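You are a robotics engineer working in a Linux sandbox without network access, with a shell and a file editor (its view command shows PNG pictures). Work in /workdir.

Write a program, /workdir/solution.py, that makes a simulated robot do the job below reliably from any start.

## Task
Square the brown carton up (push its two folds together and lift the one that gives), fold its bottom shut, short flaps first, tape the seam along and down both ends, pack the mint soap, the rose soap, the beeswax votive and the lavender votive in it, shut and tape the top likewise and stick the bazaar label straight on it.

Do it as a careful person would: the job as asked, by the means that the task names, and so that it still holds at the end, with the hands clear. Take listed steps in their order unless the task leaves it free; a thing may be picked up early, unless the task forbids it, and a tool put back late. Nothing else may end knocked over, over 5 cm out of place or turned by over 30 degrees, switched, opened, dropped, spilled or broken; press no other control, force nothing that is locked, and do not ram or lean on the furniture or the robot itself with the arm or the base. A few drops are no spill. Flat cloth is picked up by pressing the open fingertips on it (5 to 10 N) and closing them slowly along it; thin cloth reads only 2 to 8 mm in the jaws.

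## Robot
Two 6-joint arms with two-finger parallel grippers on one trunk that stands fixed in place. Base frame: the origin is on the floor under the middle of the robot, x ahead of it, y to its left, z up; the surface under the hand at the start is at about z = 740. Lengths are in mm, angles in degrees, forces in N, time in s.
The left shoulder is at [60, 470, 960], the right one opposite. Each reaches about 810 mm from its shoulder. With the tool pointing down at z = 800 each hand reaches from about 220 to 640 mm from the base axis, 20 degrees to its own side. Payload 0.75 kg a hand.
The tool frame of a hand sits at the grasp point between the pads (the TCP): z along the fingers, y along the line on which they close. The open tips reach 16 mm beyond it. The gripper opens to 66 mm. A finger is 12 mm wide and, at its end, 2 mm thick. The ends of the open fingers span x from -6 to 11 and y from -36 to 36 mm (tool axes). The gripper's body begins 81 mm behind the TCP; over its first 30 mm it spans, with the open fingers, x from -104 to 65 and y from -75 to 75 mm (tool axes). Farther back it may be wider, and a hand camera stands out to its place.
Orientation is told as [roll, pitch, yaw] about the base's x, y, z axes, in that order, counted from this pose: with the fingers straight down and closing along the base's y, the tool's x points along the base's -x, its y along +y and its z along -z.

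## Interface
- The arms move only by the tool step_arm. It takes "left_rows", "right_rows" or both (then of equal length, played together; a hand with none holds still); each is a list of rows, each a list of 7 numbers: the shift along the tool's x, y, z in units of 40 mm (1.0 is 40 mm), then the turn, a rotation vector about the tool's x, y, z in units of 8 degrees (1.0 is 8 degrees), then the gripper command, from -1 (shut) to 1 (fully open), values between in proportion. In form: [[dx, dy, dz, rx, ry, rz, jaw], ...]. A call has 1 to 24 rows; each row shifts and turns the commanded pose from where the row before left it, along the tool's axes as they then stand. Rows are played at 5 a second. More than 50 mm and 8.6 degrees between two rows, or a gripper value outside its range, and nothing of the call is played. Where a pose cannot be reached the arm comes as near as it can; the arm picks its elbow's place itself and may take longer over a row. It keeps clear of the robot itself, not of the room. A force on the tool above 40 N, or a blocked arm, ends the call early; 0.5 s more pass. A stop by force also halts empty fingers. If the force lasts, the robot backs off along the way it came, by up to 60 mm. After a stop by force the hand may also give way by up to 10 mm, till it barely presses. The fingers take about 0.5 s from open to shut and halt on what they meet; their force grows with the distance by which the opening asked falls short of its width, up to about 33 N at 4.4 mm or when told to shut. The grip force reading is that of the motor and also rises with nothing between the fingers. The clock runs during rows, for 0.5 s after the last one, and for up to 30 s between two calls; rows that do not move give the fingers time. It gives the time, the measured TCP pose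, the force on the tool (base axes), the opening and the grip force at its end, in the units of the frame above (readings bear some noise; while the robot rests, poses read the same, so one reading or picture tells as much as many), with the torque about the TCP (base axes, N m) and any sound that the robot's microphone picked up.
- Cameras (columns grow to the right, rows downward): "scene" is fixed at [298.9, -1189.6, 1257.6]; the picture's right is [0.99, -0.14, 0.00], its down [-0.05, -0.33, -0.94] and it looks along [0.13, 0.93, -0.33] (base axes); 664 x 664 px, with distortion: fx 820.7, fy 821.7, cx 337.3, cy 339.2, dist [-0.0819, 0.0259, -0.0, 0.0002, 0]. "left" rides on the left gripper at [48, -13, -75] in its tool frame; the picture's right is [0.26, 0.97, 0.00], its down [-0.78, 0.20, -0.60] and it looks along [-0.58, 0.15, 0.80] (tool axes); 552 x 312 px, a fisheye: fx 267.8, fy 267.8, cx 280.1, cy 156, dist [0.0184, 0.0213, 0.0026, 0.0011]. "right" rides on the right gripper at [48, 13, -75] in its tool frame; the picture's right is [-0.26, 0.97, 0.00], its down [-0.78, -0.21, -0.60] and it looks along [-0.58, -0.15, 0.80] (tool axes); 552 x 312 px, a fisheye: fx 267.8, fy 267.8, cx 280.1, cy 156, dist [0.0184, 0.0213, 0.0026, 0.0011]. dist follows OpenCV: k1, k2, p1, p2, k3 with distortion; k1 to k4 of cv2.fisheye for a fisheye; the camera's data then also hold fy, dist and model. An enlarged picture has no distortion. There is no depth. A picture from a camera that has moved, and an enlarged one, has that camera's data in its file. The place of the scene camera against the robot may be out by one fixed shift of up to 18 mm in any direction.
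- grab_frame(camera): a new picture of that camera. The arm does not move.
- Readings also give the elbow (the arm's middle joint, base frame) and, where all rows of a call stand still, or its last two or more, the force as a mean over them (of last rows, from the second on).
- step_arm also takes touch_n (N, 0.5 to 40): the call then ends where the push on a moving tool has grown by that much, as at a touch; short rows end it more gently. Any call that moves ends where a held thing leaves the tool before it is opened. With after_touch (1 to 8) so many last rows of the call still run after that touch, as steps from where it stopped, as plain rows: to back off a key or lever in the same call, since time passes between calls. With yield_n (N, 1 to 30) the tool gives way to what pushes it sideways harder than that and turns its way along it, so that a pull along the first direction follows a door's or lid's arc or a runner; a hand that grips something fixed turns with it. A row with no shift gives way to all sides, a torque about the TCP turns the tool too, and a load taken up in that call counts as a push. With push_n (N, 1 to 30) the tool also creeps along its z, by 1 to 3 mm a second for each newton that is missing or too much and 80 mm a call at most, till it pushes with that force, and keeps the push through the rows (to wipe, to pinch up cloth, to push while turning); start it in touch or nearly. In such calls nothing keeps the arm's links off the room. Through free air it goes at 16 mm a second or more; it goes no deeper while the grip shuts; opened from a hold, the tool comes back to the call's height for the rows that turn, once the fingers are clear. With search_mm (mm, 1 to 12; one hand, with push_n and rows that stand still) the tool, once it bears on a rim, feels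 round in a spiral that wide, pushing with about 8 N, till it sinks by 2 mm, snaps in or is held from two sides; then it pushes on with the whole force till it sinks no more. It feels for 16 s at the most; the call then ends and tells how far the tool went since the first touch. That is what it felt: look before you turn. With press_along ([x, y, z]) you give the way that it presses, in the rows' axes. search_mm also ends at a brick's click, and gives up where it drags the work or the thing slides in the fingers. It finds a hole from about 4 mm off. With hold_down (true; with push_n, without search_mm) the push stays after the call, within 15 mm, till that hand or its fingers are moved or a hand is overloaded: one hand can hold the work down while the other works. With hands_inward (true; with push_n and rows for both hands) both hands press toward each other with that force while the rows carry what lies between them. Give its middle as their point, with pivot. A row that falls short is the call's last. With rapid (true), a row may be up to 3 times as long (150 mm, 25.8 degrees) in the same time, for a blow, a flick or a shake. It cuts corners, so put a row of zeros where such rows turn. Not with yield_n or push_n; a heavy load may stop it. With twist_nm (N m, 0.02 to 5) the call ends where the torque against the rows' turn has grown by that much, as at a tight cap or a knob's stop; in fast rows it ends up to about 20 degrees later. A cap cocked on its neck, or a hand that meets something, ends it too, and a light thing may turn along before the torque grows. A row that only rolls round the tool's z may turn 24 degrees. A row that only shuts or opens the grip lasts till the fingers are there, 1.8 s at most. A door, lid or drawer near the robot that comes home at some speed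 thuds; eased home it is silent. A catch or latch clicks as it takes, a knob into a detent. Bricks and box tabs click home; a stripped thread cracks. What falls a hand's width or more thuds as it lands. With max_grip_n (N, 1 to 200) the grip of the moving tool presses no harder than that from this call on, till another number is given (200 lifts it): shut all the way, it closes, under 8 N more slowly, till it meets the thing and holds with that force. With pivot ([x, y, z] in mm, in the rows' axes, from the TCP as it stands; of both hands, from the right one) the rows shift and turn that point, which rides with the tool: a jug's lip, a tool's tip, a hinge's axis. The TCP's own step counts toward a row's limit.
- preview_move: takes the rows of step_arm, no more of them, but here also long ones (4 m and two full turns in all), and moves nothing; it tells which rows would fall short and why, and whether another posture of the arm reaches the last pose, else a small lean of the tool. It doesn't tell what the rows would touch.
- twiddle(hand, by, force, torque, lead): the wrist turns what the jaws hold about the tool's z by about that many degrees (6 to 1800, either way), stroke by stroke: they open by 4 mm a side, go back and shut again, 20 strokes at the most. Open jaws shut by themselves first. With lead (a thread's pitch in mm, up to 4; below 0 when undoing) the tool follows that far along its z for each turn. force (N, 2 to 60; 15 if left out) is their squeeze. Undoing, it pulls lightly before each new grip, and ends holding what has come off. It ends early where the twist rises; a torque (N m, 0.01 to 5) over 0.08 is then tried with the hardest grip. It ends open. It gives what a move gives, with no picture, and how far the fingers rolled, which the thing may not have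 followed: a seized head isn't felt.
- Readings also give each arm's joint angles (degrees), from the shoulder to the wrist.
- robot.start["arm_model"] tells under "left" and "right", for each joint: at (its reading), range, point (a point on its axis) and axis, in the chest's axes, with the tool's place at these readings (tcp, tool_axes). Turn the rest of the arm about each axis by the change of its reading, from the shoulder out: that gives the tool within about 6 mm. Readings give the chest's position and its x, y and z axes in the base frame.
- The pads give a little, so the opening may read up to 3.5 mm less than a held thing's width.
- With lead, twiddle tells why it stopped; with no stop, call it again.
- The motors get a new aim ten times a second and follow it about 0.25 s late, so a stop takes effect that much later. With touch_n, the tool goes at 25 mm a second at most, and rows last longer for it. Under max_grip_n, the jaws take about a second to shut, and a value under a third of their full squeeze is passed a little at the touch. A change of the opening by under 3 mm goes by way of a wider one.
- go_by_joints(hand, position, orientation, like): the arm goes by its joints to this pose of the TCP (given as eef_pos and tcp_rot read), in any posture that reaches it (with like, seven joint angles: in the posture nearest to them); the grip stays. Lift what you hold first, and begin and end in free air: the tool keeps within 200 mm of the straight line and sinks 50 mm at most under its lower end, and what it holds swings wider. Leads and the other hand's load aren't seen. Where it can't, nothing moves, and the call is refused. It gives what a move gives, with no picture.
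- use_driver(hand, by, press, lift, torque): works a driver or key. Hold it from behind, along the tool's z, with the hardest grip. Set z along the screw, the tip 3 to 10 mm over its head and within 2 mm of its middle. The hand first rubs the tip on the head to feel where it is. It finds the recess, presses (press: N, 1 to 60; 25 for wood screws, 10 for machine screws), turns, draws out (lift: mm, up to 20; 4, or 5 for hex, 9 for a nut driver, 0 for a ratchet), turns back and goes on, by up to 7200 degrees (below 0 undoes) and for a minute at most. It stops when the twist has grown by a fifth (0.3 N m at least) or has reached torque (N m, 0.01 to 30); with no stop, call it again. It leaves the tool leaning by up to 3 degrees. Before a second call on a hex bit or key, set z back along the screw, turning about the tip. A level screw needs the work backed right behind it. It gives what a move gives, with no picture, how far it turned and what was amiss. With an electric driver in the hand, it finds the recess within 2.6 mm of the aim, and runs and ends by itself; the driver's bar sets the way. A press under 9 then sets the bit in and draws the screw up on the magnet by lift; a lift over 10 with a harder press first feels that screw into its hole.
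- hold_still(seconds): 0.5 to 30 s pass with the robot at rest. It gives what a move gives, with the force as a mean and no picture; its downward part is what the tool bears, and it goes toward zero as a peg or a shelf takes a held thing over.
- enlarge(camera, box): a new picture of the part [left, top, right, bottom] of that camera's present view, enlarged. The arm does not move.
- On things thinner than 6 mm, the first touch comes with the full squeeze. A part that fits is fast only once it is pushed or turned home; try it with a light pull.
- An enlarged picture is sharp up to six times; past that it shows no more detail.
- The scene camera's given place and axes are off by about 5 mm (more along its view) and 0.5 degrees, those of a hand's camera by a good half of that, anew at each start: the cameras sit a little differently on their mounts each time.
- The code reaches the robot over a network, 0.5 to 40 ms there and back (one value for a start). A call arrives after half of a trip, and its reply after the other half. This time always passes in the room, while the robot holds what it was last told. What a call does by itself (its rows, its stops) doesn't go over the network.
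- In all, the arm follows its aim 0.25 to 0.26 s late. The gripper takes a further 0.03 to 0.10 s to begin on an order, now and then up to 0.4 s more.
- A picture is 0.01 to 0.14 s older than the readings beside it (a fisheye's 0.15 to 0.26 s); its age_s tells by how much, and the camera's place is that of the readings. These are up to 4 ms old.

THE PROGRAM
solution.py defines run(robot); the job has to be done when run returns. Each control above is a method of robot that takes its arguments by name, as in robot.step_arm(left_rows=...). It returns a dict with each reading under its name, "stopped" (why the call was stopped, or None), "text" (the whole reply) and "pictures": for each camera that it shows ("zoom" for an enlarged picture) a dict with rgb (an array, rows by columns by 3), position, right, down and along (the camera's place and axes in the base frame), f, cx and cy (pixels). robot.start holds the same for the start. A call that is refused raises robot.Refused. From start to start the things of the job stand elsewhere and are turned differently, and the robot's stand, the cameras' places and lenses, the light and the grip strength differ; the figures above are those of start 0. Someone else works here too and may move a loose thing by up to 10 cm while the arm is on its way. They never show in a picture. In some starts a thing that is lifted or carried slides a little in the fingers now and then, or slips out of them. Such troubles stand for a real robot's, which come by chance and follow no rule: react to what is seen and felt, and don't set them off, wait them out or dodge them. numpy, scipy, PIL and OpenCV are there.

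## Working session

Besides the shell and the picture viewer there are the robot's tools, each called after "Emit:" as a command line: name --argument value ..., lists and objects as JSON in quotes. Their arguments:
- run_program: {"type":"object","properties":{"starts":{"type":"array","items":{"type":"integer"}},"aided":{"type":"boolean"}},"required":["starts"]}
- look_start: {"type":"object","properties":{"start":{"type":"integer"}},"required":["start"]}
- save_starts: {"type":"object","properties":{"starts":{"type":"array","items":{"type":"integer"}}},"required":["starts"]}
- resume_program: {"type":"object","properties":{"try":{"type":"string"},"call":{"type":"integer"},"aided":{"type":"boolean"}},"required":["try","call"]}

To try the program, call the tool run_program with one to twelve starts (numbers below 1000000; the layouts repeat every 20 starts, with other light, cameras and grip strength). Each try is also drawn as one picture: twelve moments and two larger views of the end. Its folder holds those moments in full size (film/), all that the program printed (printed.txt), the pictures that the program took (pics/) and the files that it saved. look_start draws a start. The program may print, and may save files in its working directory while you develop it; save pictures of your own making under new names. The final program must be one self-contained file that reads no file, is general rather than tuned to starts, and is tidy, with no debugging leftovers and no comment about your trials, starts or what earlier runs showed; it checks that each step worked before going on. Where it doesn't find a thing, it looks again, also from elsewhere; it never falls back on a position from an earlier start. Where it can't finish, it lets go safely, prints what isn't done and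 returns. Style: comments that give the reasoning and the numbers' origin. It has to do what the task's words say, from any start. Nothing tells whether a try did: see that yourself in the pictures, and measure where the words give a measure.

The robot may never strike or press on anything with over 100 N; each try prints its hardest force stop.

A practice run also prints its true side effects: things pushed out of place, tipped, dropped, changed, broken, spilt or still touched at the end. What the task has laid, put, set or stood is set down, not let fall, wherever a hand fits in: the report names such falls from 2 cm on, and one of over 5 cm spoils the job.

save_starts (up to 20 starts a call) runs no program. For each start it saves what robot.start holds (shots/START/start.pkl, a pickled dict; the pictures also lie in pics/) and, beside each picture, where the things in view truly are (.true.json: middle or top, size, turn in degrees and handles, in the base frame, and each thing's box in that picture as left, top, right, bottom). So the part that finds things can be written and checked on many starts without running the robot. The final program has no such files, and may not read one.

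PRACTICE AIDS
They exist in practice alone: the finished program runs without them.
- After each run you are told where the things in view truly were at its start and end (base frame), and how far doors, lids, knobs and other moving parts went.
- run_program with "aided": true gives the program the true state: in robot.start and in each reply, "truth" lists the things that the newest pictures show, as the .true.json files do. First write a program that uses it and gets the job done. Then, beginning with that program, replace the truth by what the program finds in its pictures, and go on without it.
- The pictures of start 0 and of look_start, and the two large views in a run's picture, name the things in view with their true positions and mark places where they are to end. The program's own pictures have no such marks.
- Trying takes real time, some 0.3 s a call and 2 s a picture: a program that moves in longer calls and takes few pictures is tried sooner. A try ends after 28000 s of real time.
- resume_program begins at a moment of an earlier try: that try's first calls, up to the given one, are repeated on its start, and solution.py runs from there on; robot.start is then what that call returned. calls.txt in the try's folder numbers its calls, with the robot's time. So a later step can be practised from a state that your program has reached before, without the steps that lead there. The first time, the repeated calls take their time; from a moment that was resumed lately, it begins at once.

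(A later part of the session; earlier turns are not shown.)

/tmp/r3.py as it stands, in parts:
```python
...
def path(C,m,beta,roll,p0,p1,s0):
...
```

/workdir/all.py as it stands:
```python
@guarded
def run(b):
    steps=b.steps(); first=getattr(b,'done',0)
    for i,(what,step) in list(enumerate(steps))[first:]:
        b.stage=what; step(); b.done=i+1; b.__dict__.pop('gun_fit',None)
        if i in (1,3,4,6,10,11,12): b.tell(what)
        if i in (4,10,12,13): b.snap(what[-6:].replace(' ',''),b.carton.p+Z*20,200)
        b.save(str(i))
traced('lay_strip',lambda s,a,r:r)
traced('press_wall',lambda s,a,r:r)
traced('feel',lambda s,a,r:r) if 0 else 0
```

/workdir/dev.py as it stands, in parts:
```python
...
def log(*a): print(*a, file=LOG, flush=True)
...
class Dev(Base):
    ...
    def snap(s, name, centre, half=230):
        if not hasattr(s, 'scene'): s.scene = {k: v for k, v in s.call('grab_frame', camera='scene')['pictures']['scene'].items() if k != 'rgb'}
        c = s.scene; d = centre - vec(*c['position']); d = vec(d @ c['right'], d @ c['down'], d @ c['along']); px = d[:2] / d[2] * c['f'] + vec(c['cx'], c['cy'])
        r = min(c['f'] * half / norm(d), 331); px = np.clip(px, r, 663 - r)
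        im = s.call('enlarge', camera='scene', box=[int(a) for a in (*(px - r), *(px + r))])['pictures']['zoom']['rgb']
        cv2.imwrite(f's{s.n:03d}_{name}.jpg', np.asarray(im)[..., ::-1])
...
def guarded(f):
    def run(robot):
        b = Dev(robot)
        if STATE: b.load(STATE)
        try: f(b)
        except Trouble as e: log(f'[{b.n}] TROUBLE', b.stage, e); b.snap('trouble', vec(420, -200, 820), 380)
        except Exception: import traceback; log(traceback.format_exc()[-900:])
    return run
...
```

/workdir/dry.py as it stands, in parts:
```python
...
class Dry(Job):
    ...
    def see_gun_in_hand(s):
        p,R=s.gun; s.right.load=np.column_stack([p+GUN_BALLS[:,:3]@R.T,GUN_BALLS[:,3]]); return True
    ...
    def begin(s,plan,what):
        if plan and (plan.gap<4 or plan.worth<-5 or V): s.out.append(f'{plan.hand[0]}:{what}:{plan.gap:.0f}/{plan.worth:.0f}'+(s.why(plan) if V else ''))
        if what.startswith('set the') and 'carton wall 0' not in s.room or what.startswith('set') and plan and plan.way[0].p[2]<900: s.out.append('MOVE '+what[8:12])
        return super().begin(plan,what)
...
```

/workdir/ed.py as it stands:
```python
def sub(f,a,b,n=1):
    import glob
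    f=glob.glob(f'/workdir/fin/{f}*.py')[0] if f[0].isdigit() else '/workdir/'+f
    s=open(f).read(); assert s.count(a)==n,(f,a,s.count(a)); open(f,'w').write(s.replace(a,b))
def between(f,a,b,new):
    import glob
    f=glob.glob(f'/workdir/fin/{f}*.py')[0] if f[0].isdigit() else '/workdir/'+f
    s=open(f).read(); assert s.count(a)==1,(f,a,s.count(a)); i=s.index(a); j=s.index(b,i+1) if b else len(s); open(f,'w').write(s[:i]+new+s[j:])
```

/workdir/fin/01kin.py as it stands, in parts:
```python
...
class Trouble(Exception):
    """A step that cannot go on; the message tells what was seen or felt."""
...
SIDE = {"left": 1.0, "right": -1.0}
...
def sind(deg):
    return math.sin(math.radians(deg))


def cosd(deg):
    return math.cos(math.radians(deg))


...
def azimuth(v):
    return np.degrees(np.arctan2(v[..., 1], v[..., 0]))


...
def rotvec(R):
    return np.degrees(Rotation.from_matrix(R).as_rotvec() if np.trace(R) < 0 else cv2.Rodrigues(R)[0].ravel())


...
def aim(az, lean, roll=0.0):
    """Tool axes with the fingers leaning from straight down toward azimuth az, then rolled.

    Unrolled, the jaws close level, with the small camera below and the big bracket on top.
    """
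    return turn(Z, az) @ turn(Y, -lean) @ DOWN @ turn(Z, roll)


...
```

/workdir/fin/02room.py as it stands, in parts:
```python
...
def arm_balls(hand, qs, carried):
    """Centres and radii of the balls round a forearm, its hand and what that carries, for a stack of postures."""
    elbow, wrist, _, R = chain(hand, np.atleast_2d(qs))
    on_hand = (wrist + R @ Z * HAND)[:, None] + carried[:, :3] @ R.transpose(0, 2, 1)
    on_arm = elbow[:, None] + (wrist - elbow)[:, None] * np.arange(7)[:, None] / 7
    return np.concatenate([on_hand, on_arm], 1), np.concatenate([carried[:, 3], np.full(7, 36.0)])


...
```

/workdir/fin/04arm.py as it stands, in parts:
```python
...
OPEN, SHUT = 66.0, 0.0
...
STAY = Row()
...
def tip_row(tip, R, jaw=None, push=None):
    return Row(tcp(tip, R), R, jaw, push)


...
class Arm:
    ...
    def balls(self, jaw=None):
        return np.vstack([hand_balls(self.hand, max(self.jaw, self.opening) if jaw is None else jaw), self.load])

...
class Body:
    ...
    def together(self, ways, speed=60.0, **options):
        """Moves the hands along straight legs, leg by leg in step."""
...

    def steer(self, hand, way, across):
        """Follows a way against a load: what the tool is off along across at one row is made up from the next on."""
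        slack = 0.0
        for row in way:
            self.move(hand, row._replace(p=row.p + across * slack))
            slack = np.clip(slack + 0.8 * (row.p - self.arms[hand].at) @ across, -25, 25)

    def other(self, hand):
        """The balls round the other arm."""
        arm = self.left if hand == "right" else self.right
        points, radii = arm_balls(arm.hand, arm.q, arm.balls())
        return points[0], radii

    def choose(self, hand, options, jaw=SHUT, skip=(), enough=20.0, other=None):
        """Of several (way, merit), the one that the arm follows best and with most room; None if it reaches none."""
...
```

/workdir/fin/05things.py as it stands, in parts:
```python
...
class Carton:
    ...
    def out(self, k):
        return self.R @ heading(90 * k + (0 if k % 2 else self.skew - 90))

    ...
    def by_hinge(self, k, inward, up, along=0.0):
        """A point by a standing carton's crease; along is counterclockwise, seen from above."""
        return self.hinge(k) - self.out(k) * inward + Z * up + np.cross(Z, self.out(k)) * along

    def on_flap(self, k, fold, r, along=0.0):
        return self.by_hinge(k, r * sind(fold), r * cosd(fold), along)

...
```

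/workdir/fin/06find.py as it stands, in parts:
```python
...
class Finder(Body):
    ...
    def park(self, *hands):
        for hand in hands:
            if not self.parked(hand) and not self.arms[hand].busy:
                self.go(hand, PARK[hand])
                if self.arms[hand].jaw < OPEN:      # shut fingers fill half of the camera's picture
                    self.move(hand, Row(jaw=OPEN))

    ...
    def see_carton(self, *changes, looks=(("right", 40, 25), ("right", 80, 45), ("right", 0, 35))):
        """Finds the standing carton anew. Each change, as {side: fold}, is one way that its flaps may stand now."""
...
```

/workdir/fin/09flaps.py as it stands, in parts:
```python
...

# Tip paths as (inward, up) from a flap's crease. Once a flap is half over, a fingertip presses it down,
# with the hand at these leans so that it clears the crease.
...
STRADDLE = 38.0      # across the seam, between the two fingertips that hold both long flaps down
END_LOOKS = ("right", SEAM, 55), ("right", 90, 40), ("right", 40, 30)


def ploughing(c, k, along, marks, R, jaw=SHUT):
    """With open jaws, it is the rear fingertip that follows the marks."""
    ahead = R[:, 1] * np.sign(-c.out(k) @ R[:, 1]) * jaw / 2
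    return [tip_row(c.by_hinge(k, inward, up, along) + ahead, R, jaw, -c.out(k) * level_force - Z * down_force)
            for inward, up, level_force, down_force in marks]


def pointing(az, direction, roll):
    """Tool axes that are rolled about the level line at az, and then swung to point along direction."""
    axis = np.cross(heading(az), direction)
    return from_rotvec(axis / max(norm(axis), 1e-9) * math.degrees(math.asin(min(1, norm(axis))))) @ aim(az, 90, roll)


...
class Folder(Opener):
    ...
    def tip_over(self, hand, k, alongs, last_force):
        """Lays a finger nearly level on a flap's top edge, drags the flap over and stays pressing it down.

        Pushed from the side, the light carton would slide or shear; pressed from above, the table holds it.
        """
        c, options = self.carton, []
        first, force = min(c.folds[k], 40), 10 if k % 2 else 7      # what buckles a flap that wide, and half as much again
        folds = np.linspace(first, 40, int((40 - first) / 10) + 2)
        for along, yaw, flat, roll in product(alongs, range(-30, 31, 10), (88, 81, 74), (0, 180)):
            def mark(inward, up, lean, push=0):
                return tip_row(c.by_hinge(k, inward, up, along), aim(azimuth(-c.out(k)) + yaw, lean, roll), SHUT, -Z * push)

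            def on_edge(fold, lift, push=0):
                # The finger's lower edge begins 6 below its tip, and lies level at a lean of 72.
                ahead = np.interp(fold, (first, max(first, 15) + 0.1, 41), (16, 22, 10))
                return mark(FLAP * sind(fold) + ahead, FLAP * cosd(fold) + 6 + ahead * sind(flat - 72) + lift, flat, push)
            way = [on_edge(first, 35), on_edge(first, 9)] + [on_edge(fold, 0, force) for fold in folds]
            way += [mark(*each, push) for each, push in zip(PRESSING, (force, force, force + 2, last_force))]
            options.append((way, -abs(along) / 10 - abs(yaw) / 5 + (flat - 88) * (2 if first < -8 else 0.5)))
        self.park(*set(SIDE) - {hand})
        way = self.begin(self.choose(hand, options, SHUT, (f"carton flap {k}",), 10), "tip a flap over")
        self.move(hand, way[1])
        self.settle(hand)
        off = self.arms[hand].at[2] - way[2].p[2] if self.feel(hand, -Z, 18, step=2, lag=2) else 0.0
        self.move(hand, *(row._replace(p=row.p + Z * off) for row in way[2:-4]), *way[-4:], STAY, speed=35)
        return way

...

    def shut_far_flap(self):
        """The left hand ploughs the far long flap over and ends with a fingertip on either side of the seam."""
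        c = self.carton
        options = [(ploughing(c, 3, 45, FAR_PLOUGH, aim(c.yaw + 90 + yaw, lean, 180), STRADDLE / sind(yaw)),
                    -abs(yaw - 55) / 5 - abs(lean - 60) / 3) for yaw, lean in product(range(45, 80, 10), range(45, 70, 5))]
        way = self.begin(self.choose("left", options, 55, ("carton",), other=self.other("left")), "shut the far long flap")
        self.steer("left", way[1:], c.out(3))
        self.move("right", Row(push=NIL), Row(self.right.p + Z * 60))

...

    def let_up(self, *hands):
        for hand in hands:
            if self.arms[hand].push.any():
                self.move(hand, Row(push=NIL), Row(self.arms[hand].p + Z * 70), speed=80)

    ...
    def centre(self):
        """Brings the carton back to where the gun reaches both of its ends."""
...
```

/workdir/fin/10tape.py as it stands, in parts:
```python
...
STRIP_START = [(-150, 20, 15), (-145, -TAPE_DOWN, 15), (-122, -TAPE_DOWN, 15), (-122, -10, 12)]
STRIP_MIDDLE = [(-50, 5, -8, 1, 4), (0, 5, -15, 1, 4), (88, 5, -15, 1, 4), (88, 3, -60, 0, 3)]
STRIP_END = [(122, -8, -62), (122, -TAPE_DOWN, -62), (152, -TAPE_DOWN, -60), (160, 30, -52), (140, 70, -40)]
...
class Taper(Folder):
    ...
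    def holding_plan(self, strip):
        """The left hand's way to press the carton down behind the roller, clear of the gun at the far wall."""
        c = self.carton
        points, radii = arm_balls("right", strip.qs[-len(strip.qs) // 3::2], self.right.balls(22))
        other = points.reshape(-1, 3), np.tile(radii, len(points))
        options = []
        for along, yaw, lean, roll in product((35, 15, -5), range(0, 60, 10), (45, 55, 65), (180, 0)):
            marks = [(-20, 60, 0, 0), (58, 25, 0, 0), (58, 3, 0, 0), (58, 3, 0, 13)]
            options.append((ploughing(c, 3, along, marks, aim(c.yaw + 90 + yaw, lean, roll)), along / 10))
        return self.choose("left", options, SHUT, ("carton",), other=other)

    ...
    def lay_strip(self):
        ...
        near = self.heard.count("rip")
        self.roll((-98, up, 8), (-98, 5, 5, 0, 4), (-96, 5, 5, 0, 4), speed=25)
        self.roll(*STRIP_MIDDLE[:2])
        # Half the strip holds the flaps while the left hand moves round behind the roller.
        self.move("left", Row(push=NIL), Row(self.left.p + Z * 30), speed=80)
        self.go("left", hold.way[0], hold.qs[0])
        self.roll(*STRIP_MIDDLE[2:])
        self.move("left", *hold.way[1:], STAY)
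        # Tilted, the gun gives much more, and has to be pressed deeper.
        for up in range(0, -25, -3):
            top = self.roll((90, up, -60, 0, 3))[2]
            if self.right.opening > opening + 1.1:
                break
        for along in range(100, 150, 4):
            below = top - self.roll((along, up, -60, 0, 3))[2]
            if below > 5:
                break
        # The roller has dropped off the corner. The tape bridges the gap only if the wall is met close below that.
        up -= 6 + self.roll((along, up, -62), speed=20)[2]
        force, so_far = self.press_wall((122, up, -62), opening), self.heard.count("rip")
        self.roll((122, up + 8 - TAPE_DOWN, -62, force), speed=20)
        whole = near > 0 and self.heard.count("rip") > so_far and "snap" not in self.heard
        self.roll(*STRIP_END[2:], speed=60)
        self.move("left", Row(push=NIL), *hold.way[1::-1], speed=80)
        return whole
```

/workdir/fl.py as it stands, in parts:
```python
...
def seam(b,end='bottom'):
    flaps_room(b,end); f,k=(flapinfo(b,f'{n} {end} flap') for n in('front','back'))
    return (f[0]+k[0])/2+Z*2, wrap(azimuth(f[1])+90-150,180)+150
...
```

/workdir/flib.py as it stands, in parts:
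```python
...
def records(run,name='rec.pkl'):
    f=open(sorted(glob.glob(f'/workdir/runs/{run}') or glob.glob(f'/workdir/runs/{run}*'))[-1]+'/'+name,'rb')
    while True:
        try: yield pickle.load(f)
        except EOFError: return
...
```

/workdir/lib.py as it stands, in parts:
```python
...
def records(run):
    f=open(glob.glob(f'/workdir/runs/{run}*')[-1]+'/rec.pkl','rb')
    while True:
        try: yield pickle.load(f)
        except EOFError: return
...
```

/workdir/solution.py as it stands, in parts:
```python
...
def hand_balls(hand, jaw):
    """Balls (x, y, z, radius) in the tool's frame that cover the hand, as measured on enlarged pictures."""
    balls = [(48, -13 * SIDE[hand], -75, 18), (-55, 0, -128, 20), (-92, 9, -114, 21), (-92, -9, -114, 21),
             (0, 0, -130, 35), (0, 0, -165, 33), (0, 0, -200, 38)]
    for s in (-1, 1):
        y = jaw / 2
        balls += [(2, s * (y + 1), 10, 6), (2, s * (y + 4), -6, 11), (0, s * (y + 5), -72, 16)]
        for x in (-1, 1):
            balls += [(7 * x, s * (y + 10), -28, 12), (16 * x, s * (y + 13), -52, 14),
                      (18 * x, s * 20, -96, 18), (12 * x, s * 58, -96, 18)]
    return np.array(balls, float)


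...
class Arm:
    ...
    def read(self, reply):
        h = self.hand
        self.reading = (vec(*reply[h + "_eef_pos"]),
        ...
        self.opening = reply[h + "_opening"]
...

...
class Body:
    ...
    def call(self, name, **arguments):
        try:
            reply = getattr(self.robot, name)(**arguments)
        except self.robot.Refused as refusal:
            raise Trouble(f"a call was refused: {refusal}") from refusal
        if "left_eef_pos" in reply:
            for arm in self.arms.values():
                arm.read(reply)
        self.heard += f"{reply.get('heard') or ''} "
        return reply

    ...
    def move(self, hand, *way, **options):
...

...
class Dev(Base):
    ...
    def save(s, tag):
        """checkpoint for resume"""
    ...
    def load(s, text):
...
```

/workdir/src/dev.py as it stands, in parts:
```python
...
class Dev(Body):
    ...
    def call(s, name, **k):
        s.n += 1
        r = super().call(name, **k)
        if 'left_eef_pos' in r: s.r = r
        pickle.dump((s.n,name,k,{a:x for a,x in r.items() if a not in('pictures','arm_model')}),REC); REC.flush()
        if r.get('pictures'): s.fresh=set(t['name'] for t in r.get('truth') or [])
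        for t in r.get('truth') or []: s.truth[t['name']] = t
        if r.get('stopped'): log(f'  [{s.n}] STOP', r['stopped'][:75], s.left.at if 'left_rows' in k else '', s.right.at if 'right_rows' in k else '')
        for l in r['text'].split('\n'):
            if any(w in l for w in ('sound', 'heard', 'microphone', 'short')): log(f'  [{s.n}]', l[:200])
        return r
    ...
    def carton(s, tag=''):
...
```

View /workdir/pics/a.png

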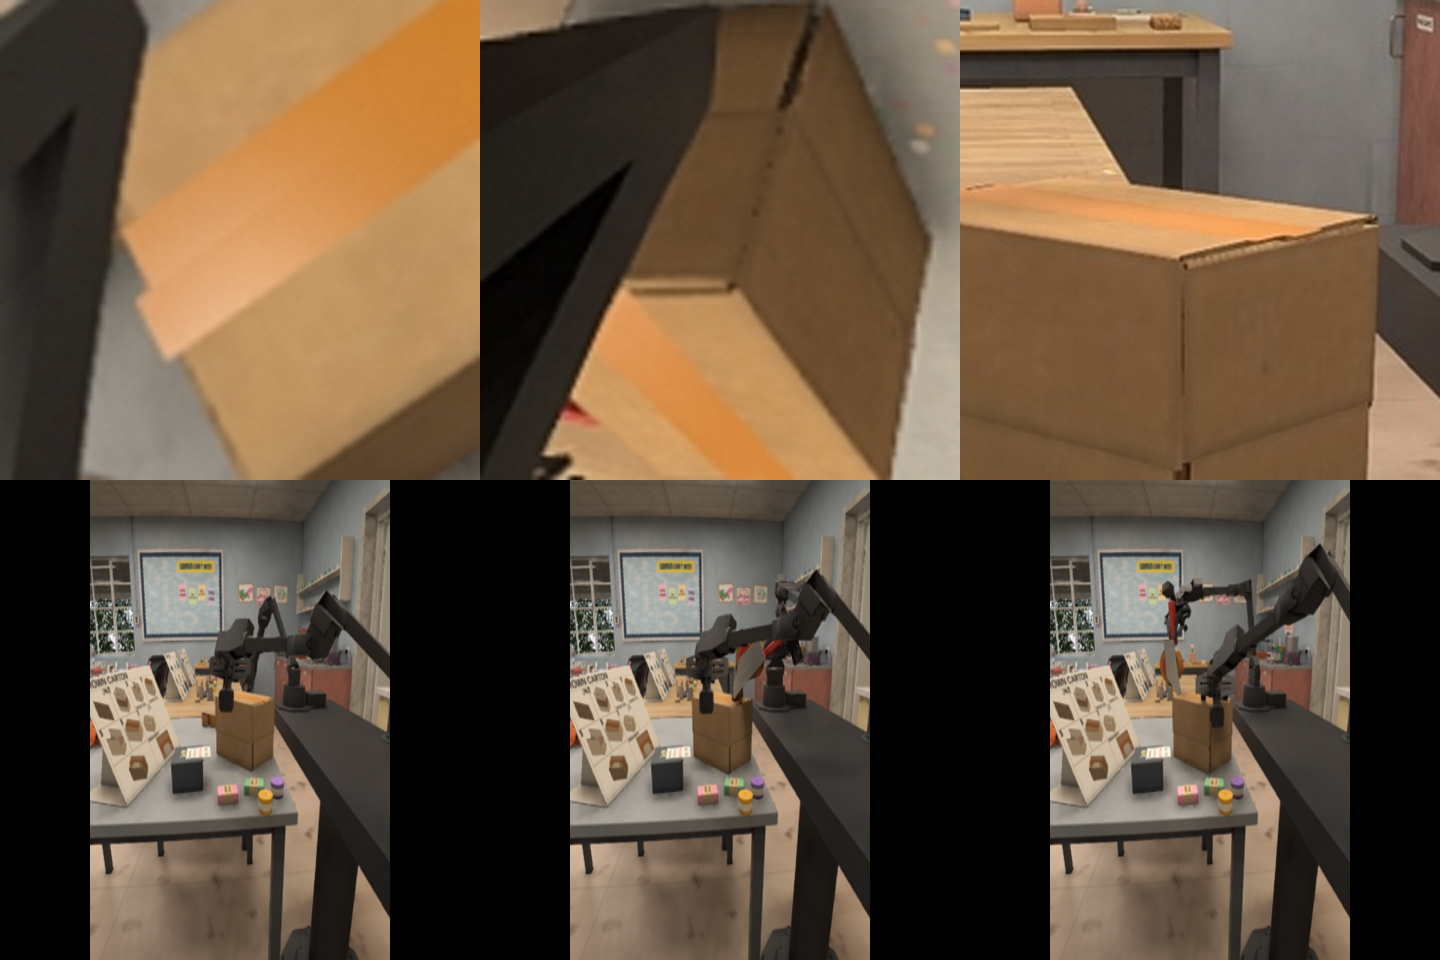

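```bash
cd /workdir; cat fin/11pack.py; cat x0.py | head -50; grep -n "def see_carton" -A32 fin/08open.py; grep -n "class Carton" -A62 fin/05things.py
```

```text
# ---------------------------------------------------------------- packing

FLOOR = 2 * BOARD      # the carton's floor over the table
FLARE = -18.0          # the gripper's bracket needs the long flaps to lean out by this much
# Places (along, across) from the carton's middle. They leave a finger's room between the goods,
# and keep them clear of the short flaps as those are creased.
SLOTS = {"mint soap": (35, 30), "rose soap": (-35, -30), "beeswax votive": (-25, 43), "lavender votive": (25, -43)}


def spreading(c, k, along, R, jaw, r):
    """The fingertips' way to bend a long flap outward, r from its crease, which resists with 200 to 450 N mm."""
    way = [tip_row(c.by_hinge(k, 22, up, along), R, jaw, NIL) for up in (110, r)]
    for fold, moment in (0, 0), (-8, 200), (-20, 290), (-35, 380), (-48, 450), (-48, 450), (-32, 150), (-15, 0):
        normal = c.out(k) * cosd(fold) + Z * sind(fold)
        way.append(tip_row(c.on_flap(k, fold, r, along) - normal * 5, R, jaw, normal * moment / r))
    return way + [tip_row(c.by_hinge(k, 8, up, along), R, jaw, NIL) for up in (60, 110)]


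class Packer(Taper):
    """Turns the carton upright and fills it."""

    def spread(self):
        """Both hands bend the long flaps outward against each other."""
        for _ in range(3):
            c, pairs = self.carton, []
            if max(c.folds[1], c.folds[3]) < FLARE:
                break
            self.park(*SIDE)
            for along in (25, 45, 65):
                # The left fingertip pulls between the two right ones, so that the light carton cannot spin away.
                options = [(spreading(c, 1, -along, aim(c.yaw + 90, lean, roll), OPEN, 60), 0) for lean, roll in product((-7, 0, 10), (0, 180))]
                right = self.choose("right", options, OPEN, ("carton flap 1",), 15)
                if right:
                    points, radii = arm_balls("right", right.qs[3], self.right.balls(OPEN))
                    axes = [aim(*way) for way in product(range(0, 360, 20), (10, 25, 40, 50), (0, 90, -90, 180))]
                    options = [(spreading(c, 3, along, R, SHUT, 50), -along / 10) for R in axes if R[:, 2] @ c.out(3) > -0.12]
                    left = self.choose("left", options, SHUT, ("carton flap 3",), 15, (points[0], radii))
                    pairs += [(left, right)] * bool(left)
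            plans = max(pairs, key=lambda pair: pair[0].worth + pair[1].worth, default=[None])
            ways = {hand: self.begin(plan, "spread the long flaps")[1:] for hand, plan in zip(SIDE, plans)}
            for rows in zip(*ways.values()):
                self.together({hand: [row] for hand, row in zip(ways, rows)}, speed=40)
            self.park("left")
            self.see_carton({1: -25, 3: -25}, {1: -10, 3: -10})
        if max(self.carton.folds[1], self.carton.folds[3]) > FLARE + 6:
            raise Trouble("the long flaps do not stay spread")
        self.centre()

    def packing_plan(self, name, grip):
        """The right hand's way into the carton, pointing across it and a little toward the nearest corner."""
        c, (along, across), options = self.carton, SLOTS[name], []
        spot = c.p + c.out(0) * along + c.out(3) * across
        for yaw in (6, 12, 18, 26) if is_soap(name) else (5, 15, 25, 35):
            place = vec(*spot[:2], c.yaw - 90 * np.sign(across) + yaw * np.sign(along * across) - grip.turn)
            options.append(([holding(name, place, grip, 180), holding(name, place, grip, FLOOR)], -yaw / 10, place))
        load, self.right.load = self.right.load, NO_LOAD      # the good itself is meant to come close
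        plan = self.choose("right", [option[:2] for option in options], 57, ("table",))
        self.right.load = load
        return plan, plan and next(place for way, _, place in options if way is plan.way)

    def see_packed(self, name, place):
        """Tells whether a good shows in the carton near that place."""
        for toward in (None, self.carton.yaw, self.carton.yaw - 90):
            view = self.look("right") if toward is None else self.look_at("right", level(place, TABLE_Z), 330, toward, 12)
            found = fit(lambda x: seen_parts([view], {**self.places, name: np.r_[x, FLOOR]}, [name], self.carton.boxes()),
                        place, (15, 15, 15), (16, 10, 6, 4, 3))
            if sound(found):
                self.note(name, np.r_[found.x, FLOOR])
                return True
        return False

    def pack(self, name):
        round_carton = [block(self.carton.p, self.carton.yaw, (LONG + 30, WIDE + 70, 1))]
        for _ in range(6):
            plan, grip = self.grip_plan("right", name, PACKING_LEANS)
            if plan is None:
                self.clear_away(name, round_carton, True)
            elif self.take(name, plan, grip):
                plan, place = self.packing_plan(name, grip)
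                self.put(name, plan)
                if self.see_packed(name, place):
                    self.see_carton()
                    return
                self.note(name, place)
                self.find(name)
        raise Trouble(f"the {name} could not be packed")
def setup(b):
    R=b.right; R.bias=R.bias+GUN_SAG; R.jaw=0; R.restart(*R.neutral()); b.move('right',STAY)
    L=b.left; L.jaw=L.opening; L.restart(*L.neutral()); L.push=-Z*20; L.lead[:]=0; L.sent=L.steps([Row(L.p,L.R,L.jaw,L.push)])[0][2]
    b.note_carton(Carton.standing(436,-177,136,88,*[90]*4,0,0,0,0))
    b.see_gun_in_hand(); b.forget('tape gun'); b.legs=[]; b.mark=STRIP_START[0]
def where(b):
    p,R=b.gun; return (b.right.at+b.right.axes@(p+R@ROLLER)-b.carton.top)@b.carton.R
def go(b,*marks,tag='',speed=50.):
    b.heard=''; w=b.roll(*marks,speed=speed); log('   ',tag,marks[-1],'->',w,'o',b.right.opening,'F',(b.F@b.carton.R).round(),b.heard.strip()); return w
_c=Dev.call
def _call(s,name,**k):
    r=_c(s,name,**k); s.F=vec(*r['right_wrist_force']) if 'right_wrist_force' in r else s.F; return r
Dev.call=_call; Dev.F=NIL
_l=log
def log(*a):
    if len(a)>1 and 'heard' in str(a[0]): return
    _l(*[np.round(x,1) if isinstance(x,(float,np.ndarray)) else tuple(round(float(y)) for y in x) if isinstance(x,tuple) else x for x in a])
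9:class Carton:
10-    """The carton as a tube with x along its long walls and z toward the end that is being worked.
11-
12-    Sides 0 and 2 face +x and -x and have the short flaps. skew is the angle between the walls;
13-    folds are the angles of that end's flaps, inward from straight, and then those of the far end's.
14-    """
15-
16-    def __init__(self, p, R, skew=90.0, folds=(0,) * 8):
17-        self.p, self.R, self.skew, self.folds = p, R, skew, vec(*folds)
18-
19-    @classmethod
20-    def lying(cls, x, y, yaw, skew):
21-        """On a long wall, whose left crease is at x, y, with the bottom flaps toward the robot."""
22-        u = heading(yaw)
23-        middle = vec(x, y, TABLE_Z + BOARD) + u * LONG / 2 + (u * cosd(skew) + Z * sind(skew)) * WIDE / 2
24-        return cls(middle, np.column_stack([u, Z, np.cross(u, Z)]), skew)
25-
26-    @classmethod
27-    def standing(cls, x, y, yaw, skew, *folds):
28-        """On the edges of its far flaps while those are open, else on its shut bottom."""
29-        rise = BOARD / 2 if folds[5] > 45 else FLAP * cosd(folds[5])
30-        return cls(vec(x, y, TABLE_Z + rise + HINGES[1]), turn(Z, yaw), skew, folds)
31-
32-    @property
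33-    def yaw(self):
34-        return azimuth(self.R[:, 0])
35-
36-    def out(self, k):
37-        return self.R @ heading(90 * k + (0 if k % 2 else self.skew - 90))
38-
39-    def wall(self, k):
40-        to_wall = heading(self.skew) * WIDE if k % 2 else X * LONG
41-        return self.p + self.R @ to_wall / 2 * (1 if k < 2 else -1) + self.out(k) * BOARD / 2
42-
43-    def hinge(self, k):
44-        return self.wall(k) + self.R[:, 2] * HINGES[k % 2]
45-
46-    def by_hinge(self, k, inward, up, along=0.0):
47-        """A point by a standing carton's crease; along is counterclockwise, seen from above."""
48-        return self.hinge(k) - self.out(k) * inward + Z * up + np.cross(Z, self.out(k)) * along
49-
50-    def on_flap(self, k, fold, r, along=0.0):
51-        return self.by_hinge(k, r * sind(fold), r * cosd(fold), along)
52-
53-    @property
54-    def top(self):
55-        """The middle of the seam, once the flaps are shut."""
56-        return self.p + Z * (HINGES[1] + BOARD / 2)
57-
58-    def sides(self):
59-        """Each side's wall, its flap at the worked end and its far flap."""
60-        sides = []
61-        for k in range(4):
62-            R = np.column_stack([self.out(k), np.cross(self.R[:, 2], self.out(k)), self.R[:, 2]])
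63-            width = LONG if k % 2 else WIDE
64-            sides.append([Box(self.wall(k), R, vec(BOARD / 2, width / 2 + 1, HINGES[k % 2]))])
65-            for end, fold in ((1, self.folds[k]), (-1, self.folds[k + 4])):
66-                axes = R @ turn(Y, -end * fold)
67-                middle = self.wall(k) + (R[:, 2] * HINGES[k % 2] + axes[:, 2] * FLAP / 2) * end
68-                sides[-1].append(Box(middle, axes, vec(BOARD, width - 3, FLAP) / 2))
69-        return sides
70-
71-    def boxes(self):
```

```bash
cd /workdir; grep -n "def see_carton" -A36 fin/*.py | cut -d- -f3- ; grep -n "def fit_carton" -A22 fin/*.py | cut -d- -f3-; grep -n "def park" -A14 fin/*.py | cut -d- -f3-; grep -n "^LONG\|^HINGES\|^BOARD" fin/*.py; cat /tmp/d1.py; cat mk.sh; cat dry.py | head -70
```

```text
fin/06find.py:162:    def see_carton(self, *changes, looks=(("right", 40, 25), ("right", 80, 45), ("right", 0, 35))):
        """Finds the standing carton anew. Each change, as {side: fold}, is one way that its flaps may stand now."""
        c = self.carton
        guesses = [np.r_[c.p[:2], c.yaw % 360, c.skew, [change.get(k, c.folds[k]) for k in range(8)]] for change in changes or [{}]]
        sway = 0.1 if c.folds[5] > 45 else 5      # it sways on its long far flaps while they are open
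        if not self.see_tube(Carton.standing, guesses, (20, 20, 8, 5, 15, 15, 15, 15, 0.1, sway, 0.1, sway), looks):
            raise Trouble("the carton is not seen standing")
        return self.carton
fin/06find.py:129:    def fit_carton(self, views, make, guesses, spread):
        """The best fit of make(*numbers) to the views from the guesses, and from places round the first if need be."""
        screens = [box for name in self.places for box in self.room[name]]

        def model(x):
            boxes = make(*x).boxes()
            return [(view, colour, boxes, screens) for view in views for colour in ("card", "shade")]

        def fitted(guess):
            # The outer outline pulls the place in from afar; the inner edges are too many for that.
            rough = fit(lambda x: model(x)[::2], guess, np.r_[spread[:3], vec(*spread[3:]) / 2], (36, 24, 16)).x
            return fit(model, np.r_[rough[:3], guess[3:]], spread, (16, 12, 8, 6, 4, 3), rough)

        found = [fitted(guess) for guess in guesses]
        for distance, az in product((45, 90), range(0, 360, 60)):
            if max(each.share for each in found) < 0.68:
                found.append(fitted(np.r_[guesses[0][:2] + heading(az)[:2] * distance, guesses[0][2:]]))
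        return max(found, key=lambda each: each.share)

    def see_tube(self, make, guesses, spread, looks):
        """Takes one look after another till the carton fits; tells whether it does.

        A look is (hand, toward, slant), or just (hand,) for one from where that hand is.
fin/06find.py:38:    def parked(self, hand):
        return norm(self.arms[hand].p - PARK[hand].p) < 1

fin/06find.py:41:    def park(self, *hands):
        for hand in hands:
            if not self.parked(hand) and not self.arms[hand].busy:
                self.go(hand, PARK[hand])
                if self.arms[hand].jaw < OPEN:      # shut fingers fill half of the camera's picture
                    self.move(hand, Row(jaw=OPEN))

    def note(self, name, place):
        self.places[name] = place
        self.room[name] = at_place(KINDS[name].solid, place)

    def forget(self, name):
        del self.places[name], self.room[name]

    def note_carton(self, carton):
fin/05things.py:5:LONG, WIDE, FLAP, BOARD = 220.0, 150.0, 75.0, 3.4      # the carton's inside, its flaps' length, its board
fin/05things.py:6:HINGES = 47.3, 50.7      # from the middle of a wall to the creases of a short and of a long flap
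import sys; sys.argv=sys.argv[:1]
exec(open('/workdir/dry.py').read().split("if __name__")[0]); V=1
for x,y,yaw,folds in (400,-195,133,[0]*8),(430,-195,133,[0]*8),(400,-195,133,[0,-25,0,-25]+[90]*4),(430,-180,128,[0,-25,0,-25]+[90]*4):
    b=setup(0)
    for n in ['flat carton',*GOODS]: b.forget(n)
    b.edges=(x-85,300)
    b.note_carton(Carton.standing(x,y,yaw,88,*folds))
    try: b.fold_short_flaps(); b.shut_long_flaps()
    except Trouble as e: print(e)
    print(x,y,yaw,folds[1]); print('\n'.join('   '+o for o in b.out if 'crease' not in o))
#!/bin/bash
# mk.sh exp.py [checkpoint file]
(cat fin/*.py dev.py; echo "STATE = '$([ -n "$2" ] && cat $2)'"; cat $1) > solution.py; python3 -m py_compile solution.py && echo ok $2
"""kinematic dry run of the plans: python3 dry.py layouts..."""
exec(open('/workdir/flib.py').read())
st=pickle.load(open('/workdir/shots/0/start.pkl','rb'))
class M: start=st
LAY=pickle.load(open('/workdir/layouts.pkl','rb'))
class Dry(Job):
    rows=0; out=[]; width=46
    def play(s,rows,may_stop=False,**o):
        for h,some in rows.items():
            a=s.arms[h]; st=a.steps(some); a.played(st,a.encode(st)[1],None); a.at,a.axes,a.joints=a.p,a.R,a.q; a.opening=max(a.jaw,s.width if a.jaw<1 else 0)
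        s.rows+=len(some)+2.5
    def look(s,h): return None
    def refit(s,n,v): s.note(n,s.places[n]); return True
    def feel(s,*a,**k): return True
    def fit_carton(s,views,make,guesses,spread): return Fit(guesses[0],1,100,np.zeros(12))
    def see_packed(s,n,p): s.note(n,np.r_[p,FLOOR]); return True
    def push_open(s,l,r,k): s.move('left',*l.way); s.move('right',*r.way,Row(r.way[-1].p+Z*100))
    def take_gun(s): s.width=22; super().take_gun(); s.width=46
    def lay_strip(s): super().lay_strip(); s.width=46; return True
    def see_gun_in_hand(s):
        p,R=s.gun; s.right.load=np.column_stack([p+GUN_BALLS[:,:3]@R.T,GUN_BALLS[:,3]]); return True
    def roll(s,*m,**k):
        s.width=24 if m[-1][:2]==(90,-9) else 22; r=super().roll(*m,**k); return r+X*20*(m[-1][:2]==(-122,9))-Z*9*(m[-1][0]==124)
    def why(s,plan):
        g=s.room.gaps(plan.hand,plan.qs,s.arms[plan.hand].balls(plan.way[-1].jaw or 0),s.other(plan.hand)); z=plan.way[0].R
        return f' az{azimuth(z[:,2]):.0f} lean{np.degrees(np.arccos(-z[2,2])):.0f} x{z[2,0]:.1f} '+' '.join(f'{n[-7:]}={v.min():.0f}@{v.argmin()}/{len(v)}' for n,v in g.items() if v.min()<8)
    def begin(s,plan,what):
        if plan and (plan.gap<4 or plan.worth<-5 or V): s.out.append(f'{plan.hand[0]}:{what}:{plan.gap:.0f}/{plan.worth:.0f}'+(s.why(plan) if V else ''))
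        if what.startswith('set the') and 'carton wall 0' not in s.room or what.startswith('set') and plan and plan.way[0].p[2]<900: s.out.append('MOVE '+what[8:12])
        return super().begin(plan,what)
def setup(n):
    b=Dry(M); P,b.edges=LAY[n]; b.out=[]
    for k in P: b.note(k,P[k])
    for h in SIDE: a=b.arms[h]; a.q=a.posture(PARK[h].p,PARK[h].R,a.q); a.at,a.axes=a.p,a.R=a.pose(a.q); a.joints=a.q
    return b
V=os.environ.get('V')
if __name__=='__main__':
  for n in map(int,sys.argv[1:]):
    b=setup(n); t0=time.time()
    try:
        for what,step in b.steps()[1:]:
            t=time.time(); step()
            if time.time()-t>25: b.out.append(f'[{what} {time.time()-t:.0f}s]')
    except Trouble as e: b.out.append(f'TROUBLE {what}: {e}')
    print(n,f'{time.time()-t0:.0f}s sim {b.rows/5:.0f}',' | '.join(b.out),flush=True)
```

```bash
cd /workdir; cat > replay.py <<'E'
"""replay.py run N : state of the program after call N, from the nearest earlier checkpoint -> cks/run_N.txt"""
import sys,os,pickle,glob,re,shutil,copy
run,N=sys.argv[1],int(sys.argv[2]); D=f'/workdir/runs/{run}'
def items(p):
    f=open(p,'rb')
    try:
        while 1: yield pickle.load(f)
    except EOFError: pass
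REC_={n:(name,k,r) for n,name,k,r in items(D+'/rec.pkl')}; PIC={v['n']:v for v in items(D+'/views.pkl')}
n0,ck=max((int(os.path.basename(p).split('_')[1]),p) for p in glob.glob(D+'/ck_*') if int(os.path.basename(p).split('_')[1])<=N)
os.makedirs('/tmp/rp',exist_ok=True); os.makedirs('/workdir/cks',exist_ok=True); os.chdir('/tmp/rp')
src=re.sub(r"STATE = '.*'",lambda m:f"STATE = '{open(ck).read()}'",open(D+'/solution.py').read())
G={'__name__':'sol'}; exec(compile(src,'sol','exec'),G)
class Done(BaseException): pass
class R:
    Refused=type('Refused',(Exception,),{}); n=n0
    start=next(REC_[i][2] for i in range(n0,0,-1) if 'left_eef_pos' in REC_[i][2])
    def __getattr__(s,name):
        def f(**k):
            if R.n==N: raise Done
            R.n+=1; nm,k0,r=REC_[R.n]
            if nm!=name or len(k.get('right_rows',[]))!=len(k0.get('right_rows',[])): print('DIVERGED',R.n,name,nm); raise Done
            r=dict(r)
            if R.n in PIC: r['pictures']={PIC[R.n]['hand']:PIC[R.n]['pic']}
            return r
        return f
B=[]; init=G['Dev'].__init__
def i2(s,robot): init(s,robot); B.append(s)
G['Dev'].__init__=i2; G['Dev'].snap=lambda s,*a:setattr(s,'n',s.n) 
try: G['run'](R())
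except Done: pass
b=B[0]; b.n=R.n; b.save('x'); shutil.move(f'ck_{R.n}_x.txt',f'/workdir/cks/{run}_{R.n}.txt'); print('saved',f'cks/{run}_{R.n}.txt')
p,Rg=b.gun; print('grip',-Rg.T@p,G['rotvec']((G['aim'](0,0,180)@Rg).T),'carton',b.carton.p,b.carton.yaw,b.carton.folds)
E
time python3 replay.py 080_start9 395
```

```text
saved cks/080_start9_395.txt
grip [-47.2 -15.5  -6.7] [ -1.4 -51.3  -1.3] carton [ 380.4 -216.9  865.1] 135.13333045165174 [89.9 89.2 99.  84.2  0.   7.3 -0.   0.7]
real	0m24.082s
user	0m21.216s
sys	0m1.650s
```

```bash
cd /workdir; cp -r fin /tmp/fin_080; python3 - <<'E'
from ed import *
between('09','# Tip paths as (inward, up)','END_LOOKS','''# A fingertip's path as (inward, up) from the crease of a flap that is half over, with the hand's lean.
# Any steeper, and the finger's lower edge would push the carton away.
PRESSING = [(60, 50, 80), (60, 34, 75), (60, 18, 70), (58, 4, 66)]
# Two fingertips press the bent long flaps down along their arcs: (above the seam, opening, force).
SHUTTING = [(100, OPEN, 0), (50, OPEN, 0), (32, OPEN, 6), (18, 52, 13), (6, 42, 20), (2, 40, 24)]
''')
between('09','def ploughing','def pointing','''def bending(c, k, along, R, r):
    """A fingertip's way to bend a long flap down level and let it up, r from its crease.

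    The crease resists with 100 N mm at first, and with 4 more for each degree.
    """
    def mark(fold, off, moment=0.0):
        normal = Z * sind(fold) + c.out(k) * cosd(fold)
        return tip_row(c.on_flap(k, fold, r, along) + normal * off, R, SHUT, -normal * moment / r)
    first = c.folds[k]
    folds = np.linspace(first, 90, int((90 - first) / 12) + 2)
    way = [mark(first, 35)._replace(p=mark(first, 35).p + Z * 50), mark(first, 28), mark(first, 5)]
    way += [mark(fold, 4, min(100 + 4 * max(fold, 0), 10 * (fold - first))) for fold in folds[1:]]
    return way + [mark(90, 4, 520), mark(75, 5, 250), mark(55, 8), mark(50, 50)]


''')
between('09','    def shut_far_flap','    def let_up','''    def bend_longs(self):
        """Both hands bend the long flaps down against each other, from where they spring half way back."""
        c, pairs = self.carton, []
        self.park(*SIDE)
        for along in (20, 40):
            options = [(bending(c, 1, -along, aim(c.yaw - 90 + yaw, lean, roll), 57), -abs(yaw) / 5 - abs(lean - 58) / 2)
                       for yaw, lean, roll in product((0, -15, 15, 30), (50, 58, 66), (0, 180))]
            right = self.choose("right", options, SHUT, ("carton",))
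            if right:
                points, radii = arm_balls("right", right.qs[-6], self.right.balls(SHUT))
                options = [(bending(c, 3, along, aim(c.yaw + 90 + yaw, lean, roll), 57), -yaw / 3 - abs(lean - 58) / 2 - along / 10)
                           for yaw, lean, roll in product(range(25, 70, 10), (50, 58, 66), (0, 180))]
                left = self.choose("left", options, SHUT, ("carton",), other=(points[0], radii))
                pairs += [(left, right)] * bool(left)
        self.in_step(pairs, "bend the long flaps")
        self.park("left")
        self.see_carton({1: 46, 3: 46}, {1: 46, 3: 20}, {1: 20, 3: 46}, {})

    def in_step(self, pairs, what):
        """Plays the best pair of the two hands' plans."""
        plans = max(pairs, key=lambda pair: pair[0].worth + pair[1].worth, default=[None])
        self.together({hand: self.begin(plan, what)[1:] for hand, plan in zip(SIDE, plans)}, speed=35)

    def shut_long_flaps(self):
        """Shuts both long flaps; the left hand stays to hold them down, with a fingertip on either side of the seam."""
        for _ in range(4):
            if min(self.carton.folds[[1, 3]]) < 39:
                self.centre()
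                self.bend_longs()
            if min(self.carton.folds[[1, 3]]) >= 39:
                self.centre()
                c = self.carton
                options = [([tip_row(c.top + c.out(0) * 50 + Z * up, aim(c.yaw + 180 - yaw, lean, roll), jaw, -Z * force)
                             for up, jaw, force in SHUTTING], -abs(yaw - 10) / 3 - abs(lean - 55) / 3 + roll / 90)
                           for yaw, lean, roll in product((0, 10, 20), (45, 55, 65), (0, 180))]
                way = self.begin(self.choose("left", options, OPEN, ("carton",), other=self.other("left")), "shut the long flaps")
                self.move("left", *way[1:], STAY, speed=30)
                if min(self.see_carton({1: 90, 3: 90}, {1: 90, 3: 55}, {1: 55, 3: 90}, looks=END_LOOKS).folds[[1, 3]]) > 78:
                    return
                self.let_up("left")
                self.park("left")
                self.see_carton({1: 46, 3: 46})
        raise Trouble("the long flaps could not be shut")

''')
sub('09','''        first, force = min(c.folds[k], 40), 10 if k % 2 else 7      # what buckles a flap that wide, and half as much again''','''        first, force = min(c.folds[k], 40), 7      # what buckles the flap, and half as much again''')
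sub('09','aim(azimuth(-c.out(k)) + yaw, lean, roll), SHUT, -Z * push)','aim(azimuth(-c.out(k)) + yaw, min(lean, flat), roll), SHUT, -Z * push)')
between('10','            marks = [(-20, 60, 0, 0)','        return self.choose("left", options, SHUT, ("carton",), other=other)','''            R = aim(c.yaw + 90 + yaw, lean, roll)
            options.append(([tip_row(c.by_hinge(3, inward, up, along), R, SHUT, -Z * force)
                             for inward, up, force in ((-20, 60, 0), (58, 25, 0), (58, 3, 0), (58, 3, 13))], along / 10))
''')
between('11','            plans = max(pairs','            self.park("left")','''            self.in_step(pairs, "spread the long flaps")
''')
between('04','    def steer','    def other','')
E
python3 /tmp/d1.py; grep -n "steer\|STRADDLE\|ploughing" fin/*.py
```

```text
400 -195 133 0
   l:tip a flap over:4/0 az-39 lean88 x1.0  wall 0=4@12/13  flap 0=-15@11/13
   r:tip a flap over:4/0 az121 lean88 x-1.0  wall 2=4@12/13  flap 2=-15@11/13
   l:bend the long flaps:36/-0 az-92 lean58 x-0.8  wall 0=0@12/18  flap 0=1@12/18  wall 3=-2@12/18  flap 3=-17@12/18
   r:bend the long flaps:150/13 az73 lean58 x-0.8  flap 0=4@12/18  flap 1=-18@12/18
   l:shut the long flaps:77/14 az-47 lean55 x0.8  flap 0=6@6/7  flap 1=-11@4/7  flap 3=-12@3/7
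430 -195 133 0
   l:tip a flap over:4/0 az-39 lean88 x1.0  wall 0=4@12/13  flap 0=-15@11/13
   r:tip a flap over:4/0 az121 lean88 x-1.0  wall 2=4@12/13  flap 2=-15@11/13
   l:bend the long flaps:35/-4 az-82 lean58 x-0.8  wall 0=5@12/18  flap 0=4@12/18  wall 3=7@12/18  flap 3=-15@7/18
   r:bend the long flaps:166/13 az73 lean58 x-0.8  flap 0=4@12/18  flap 1=-18@12/18
   l:shut the long flaps:77/14 az-47 lean55 x0.8  flap 0=6@6/7  flap 1=-11@4/7  flap 3=-12@3/7
400 -195 133 -25
   l:tip a flap over:4/0 az-39 lean88 x1.0  wall 0=4@12/13  flap 0=-15@11/13
   r:tip a flap over:4/0 az121 lean88 x-1.0  wall 2=4@12/13  flap 2=-15@11/13
   l:bend the long flaps:37/1 az-92 lean58 x-0.8  wall 0=0@13/19  flap 0=-1@13/19  wall 3=-6@13/19  flap 3=-22@13/19
   r:bend the long flaps:61/16 az58 lean58 x-0.8  flap 1=-19@13/19
   l:shut the long flaps:65/14 az-47 lean45 x0.7  flap 0=7@6/7  flap 1=-15@5/7  flap 3=-13@5/7
430 -180 128 -25
   l:tip a flap over:3/-3 az-34 lean88 x1.0  wall 0=3@12/13  flap 0=-15@11/13  flap 1=4@12/13
   r:tip a flap over:5/3 az126 lean88 x-1.0  wall 2=5@12/13  flap 2=-14@10/13
   l:bend the long flaps:34/-3 az-87 lean58 x-0.8  wall 0=5@13/19  flap 0=4@13/19  wall 3=7@13/19  flap 3=-12@13/19
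   r:bend the long flaps:20/15 az23 lean58 x0.8  flap 0=7@13/19  flap 1=-15@9/19
   l:shut the long flaps:88/12 az-72 lean45 x0.7  flap 0=7@6/7  flap 1=-6@4/7  flap 3=-13@5/7
```

```bash
cd /workdir; python3 - <<'E'
from ed import *
sub('10','(88, 5, -15, 1, 4), (88, 3, -60, 0, 3)]','(102, 5, -15, 1, 4), (100, 6, -60, 0, 2)]')
between('10','        # Tilted, the gun gives','        force, so_far','''        top = self.roll((104, 6, -60, 1, 2))[2]
        for along in range(108, 150, 4):
            if top - self.roll((along, 6, -60, 1, 2))[2] > 5:
                break
        # The roller has dropped off the corner. The tape bridges the gap only if the wall is met close below that.
        up = -8
        self.roll((along, up, -62))
''')
E
cat > x2.py <<'E'
def go(b,*marks,tag='',speed=30.):
    b.heard=''; w=b.roll(*marks,speed=speed); log(f'   [{b.n}]',tag,marks[-1],'->',w.round(),'o',b.right.opening,b.heard.strip()); return w
def ex(b):
    for up in 0,-3,-6,-9: go(b,(90,up,-60,0,3))
    top=go(b,(90,-12,-60,0,3))[2]
    for along in range(100,150,4):
        if top-go(b,(along,-12,-60,0,3))[2]>5: break
    go(b,(along,-8,-62)); 
    for f in 3,6,9,12: go(b,(122,-8,-62,-f),(122,-8,-62,-f))
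    go(b,(122,-20,-62,-12)); go(b,(122,-20,-70,-12),tag='tilt'); go(b,(122,-32,-70,-12)); go(b,(122,-32,-70,-17),tag='harder'); go(b,(122,-44,-70,-17))
    go(b,(135,-44,-62),tag='off'); go(b,(122,-44,-62,-12),tag='on');  go(b,(122,-56,-62,-12)); b.see_gun_in_hand(); p,R=b.gun; log('grip',-R.T@p,rotvec((aim(0,0,180)@R).T))
    go(b,(122,-30,-62,-12),tag='up'); go(b,(122,-10,-62,-12)); go(b,(122,-50,-62,-12))
    for m in (152,-52,-60),(156,-10,-56),(160,10,-54),(160,30,-52),(150,50,-46),(140,70,-40),(140,100,-40): go(b,m)
    b.snap('far',b.carton.top+b.carton.out(0)*100,120)
E
cat > both.py <<'E'
_all=run; _S=STATE
def run(robot):
    global STATE
    if robot.start['t']>1: STATE=_S; return guarded(ex)(robot)
    STATE=''; return _all(robot)
E
cat >> all.py <<'E'
_roll=Dev.roll
def _r(s,*m,**k):
    h=len(s.heard); w=_roll(s,*m,**k); s.tr=getattr(s,'tr',[])+[(s.n,m[-1],w.round(),s.right.opening,s.heard[h:].strip())]; pickle.dump(s.tr,open('tape.pkl','wb')); return w
Dev.roll=_r
E
cat all.py x2.py both.py > /tmp/e.py; ./mk.sh /tmp/e.py cks/080_start9_395.txt; V=1 python3 dry.py 0 | tr '|' '\n' | cut -c1-150 | tail -32
```

```text
ok cks/080_start9_395.txt
 l:grip the mint soap:23/10 az170 lean28 x-0.5 nt soap=-18@3/7 
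 l:set the mint soap down:23/9 az-105 lean28 x-0.5 table=-27@3/4 
 MOVE mint 
 r:grip the mint soap:23/11 az75 lean26 x-0.4 nt soap=-18@3/7 
 r:set the mint soap down:6/-9 az69 lean26 x-0.4 table=-20@7/8  wall 0=-29@7/8  wall 1=-11@7/8  flap 1=6@6/8  wall 3=-24@7/8 
 l:grip the rose soap:23/8 az78 lean15 x-0.3 table=8@3/7 se soap=-18@3/7 
 l:set the rose soap down:23/9 az-105 lean15 x-0.3 table=-27@3/4 
 MOVE rose 
 r:grip the rose soap:23/11 az75 lean26 x-0.4 se soap=-18@3/7 
 r:set the rose soap down:6/1 az-111 lean26 x-0.4 table=-20@7/8  wall 1=-24@7/8  wall 2=-29@7/8  wall 3=-11@7/8  flap 3=6@6/8 nt soap=0@7/8 
 l:grip the beeswax votive:29/11 az-86 lean28 x-0.5  votive=-22@3/7 
 l:set the beeswax votive down:29/9 az-105 lean28 x-0.5 table=-16@3/4 
 MOVE bees 
 r:grip the beeswax votive:28/11 az90 lean26 x-0.4  votive=-22@3/7 
 r:set the beeswax votive down:3/-13 az18 lean26 x-0.4 table=-9@7/8  wall 2=-18@7/8  wall 3=-13@7/8  flap 3=-3@4/8 se soap=2@7/8 
 l:grip the lavender votive:10/3 az3 lean31 x-0.4  votive=-22@3/7 
 l:set the lavender votive down:29/9 az-105 lean24 x-0.4 table=-15@3/4 
 MOVE lave 
 r:grip the lavender votive:25/11 az85 lean26 x-0.4  votive=-22@3/7 
 r:set the lavender votive down:3/-1 az-162 lean26 x-0.4 table=-9@7/8  wall 0=-18@7/8  wall 1=-13@7/8  flap 1=-3@4/8 nt soap=2@7/8 
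 l:tip a flap over:5/4 az-37 lean88 x1.0  wall 0=5@12/13  flap 0=-14@10/13 
 r:crease a short flap:20/16 az53 lean10 x-0.2  wall 0=-12@9/11  flap 0=-15@9/11 
 r:tip a flap over:3/-3 az123 lean88 x-1.0  flap 1=6@12/13  wall 2=3@12/13  flap 2=-15@11/13 
 r:crease a short flap:20/14 az-127 lean10 x-0.2  wall 2=-12@9/11  flap 2=-15@9/11 
 l:bend the long flaps:45/3 az-102 lean58 x-0.8  wall 0=7@13/19  flap 0=3@13/19  wall 3=3@13/19  flap 3=-17@13/19 
 r:bend the long flaps:60/16 az58 lean58 x-0.8  flap 0=5@13/19  flap 1=-19@13/19 
 l:shut the long flaps:64/14 az-57 lean45 x0.7  flap 0=7@6/7  flap 1=-13@6/7  flap 3=-15@6/7 
 r:grip the tape gun:27/13 az22 lean42 x0.7 ape gun=-18@5/9 
 r:run the tape gun over the carton:41/19 az62 lean40 x-0.6  wall 0=-20@30/42  flap 0=-27@23/42  flap 1=-31@8/42  wall 2=-29@7/42  flap 2=-30@8/42  fl
 r:lay the tape gun down:45/13 az22 lean42 x0.7  
 l:lay the label on:50/8 az-36 lean70 x0.1  flap 0=-38@7/11  flap 1=-19@6/11  flap 2=-41@5/11  wall 3=4@8/11  flap 3=-46@4/11 nt soap=-5@8/11 se soap=
 r:rub the label down:48/19 az133 lean15 x-0.3  flap 1=-0@4/6  flap 2=4@5/6  flap 3=-1@4/6
```

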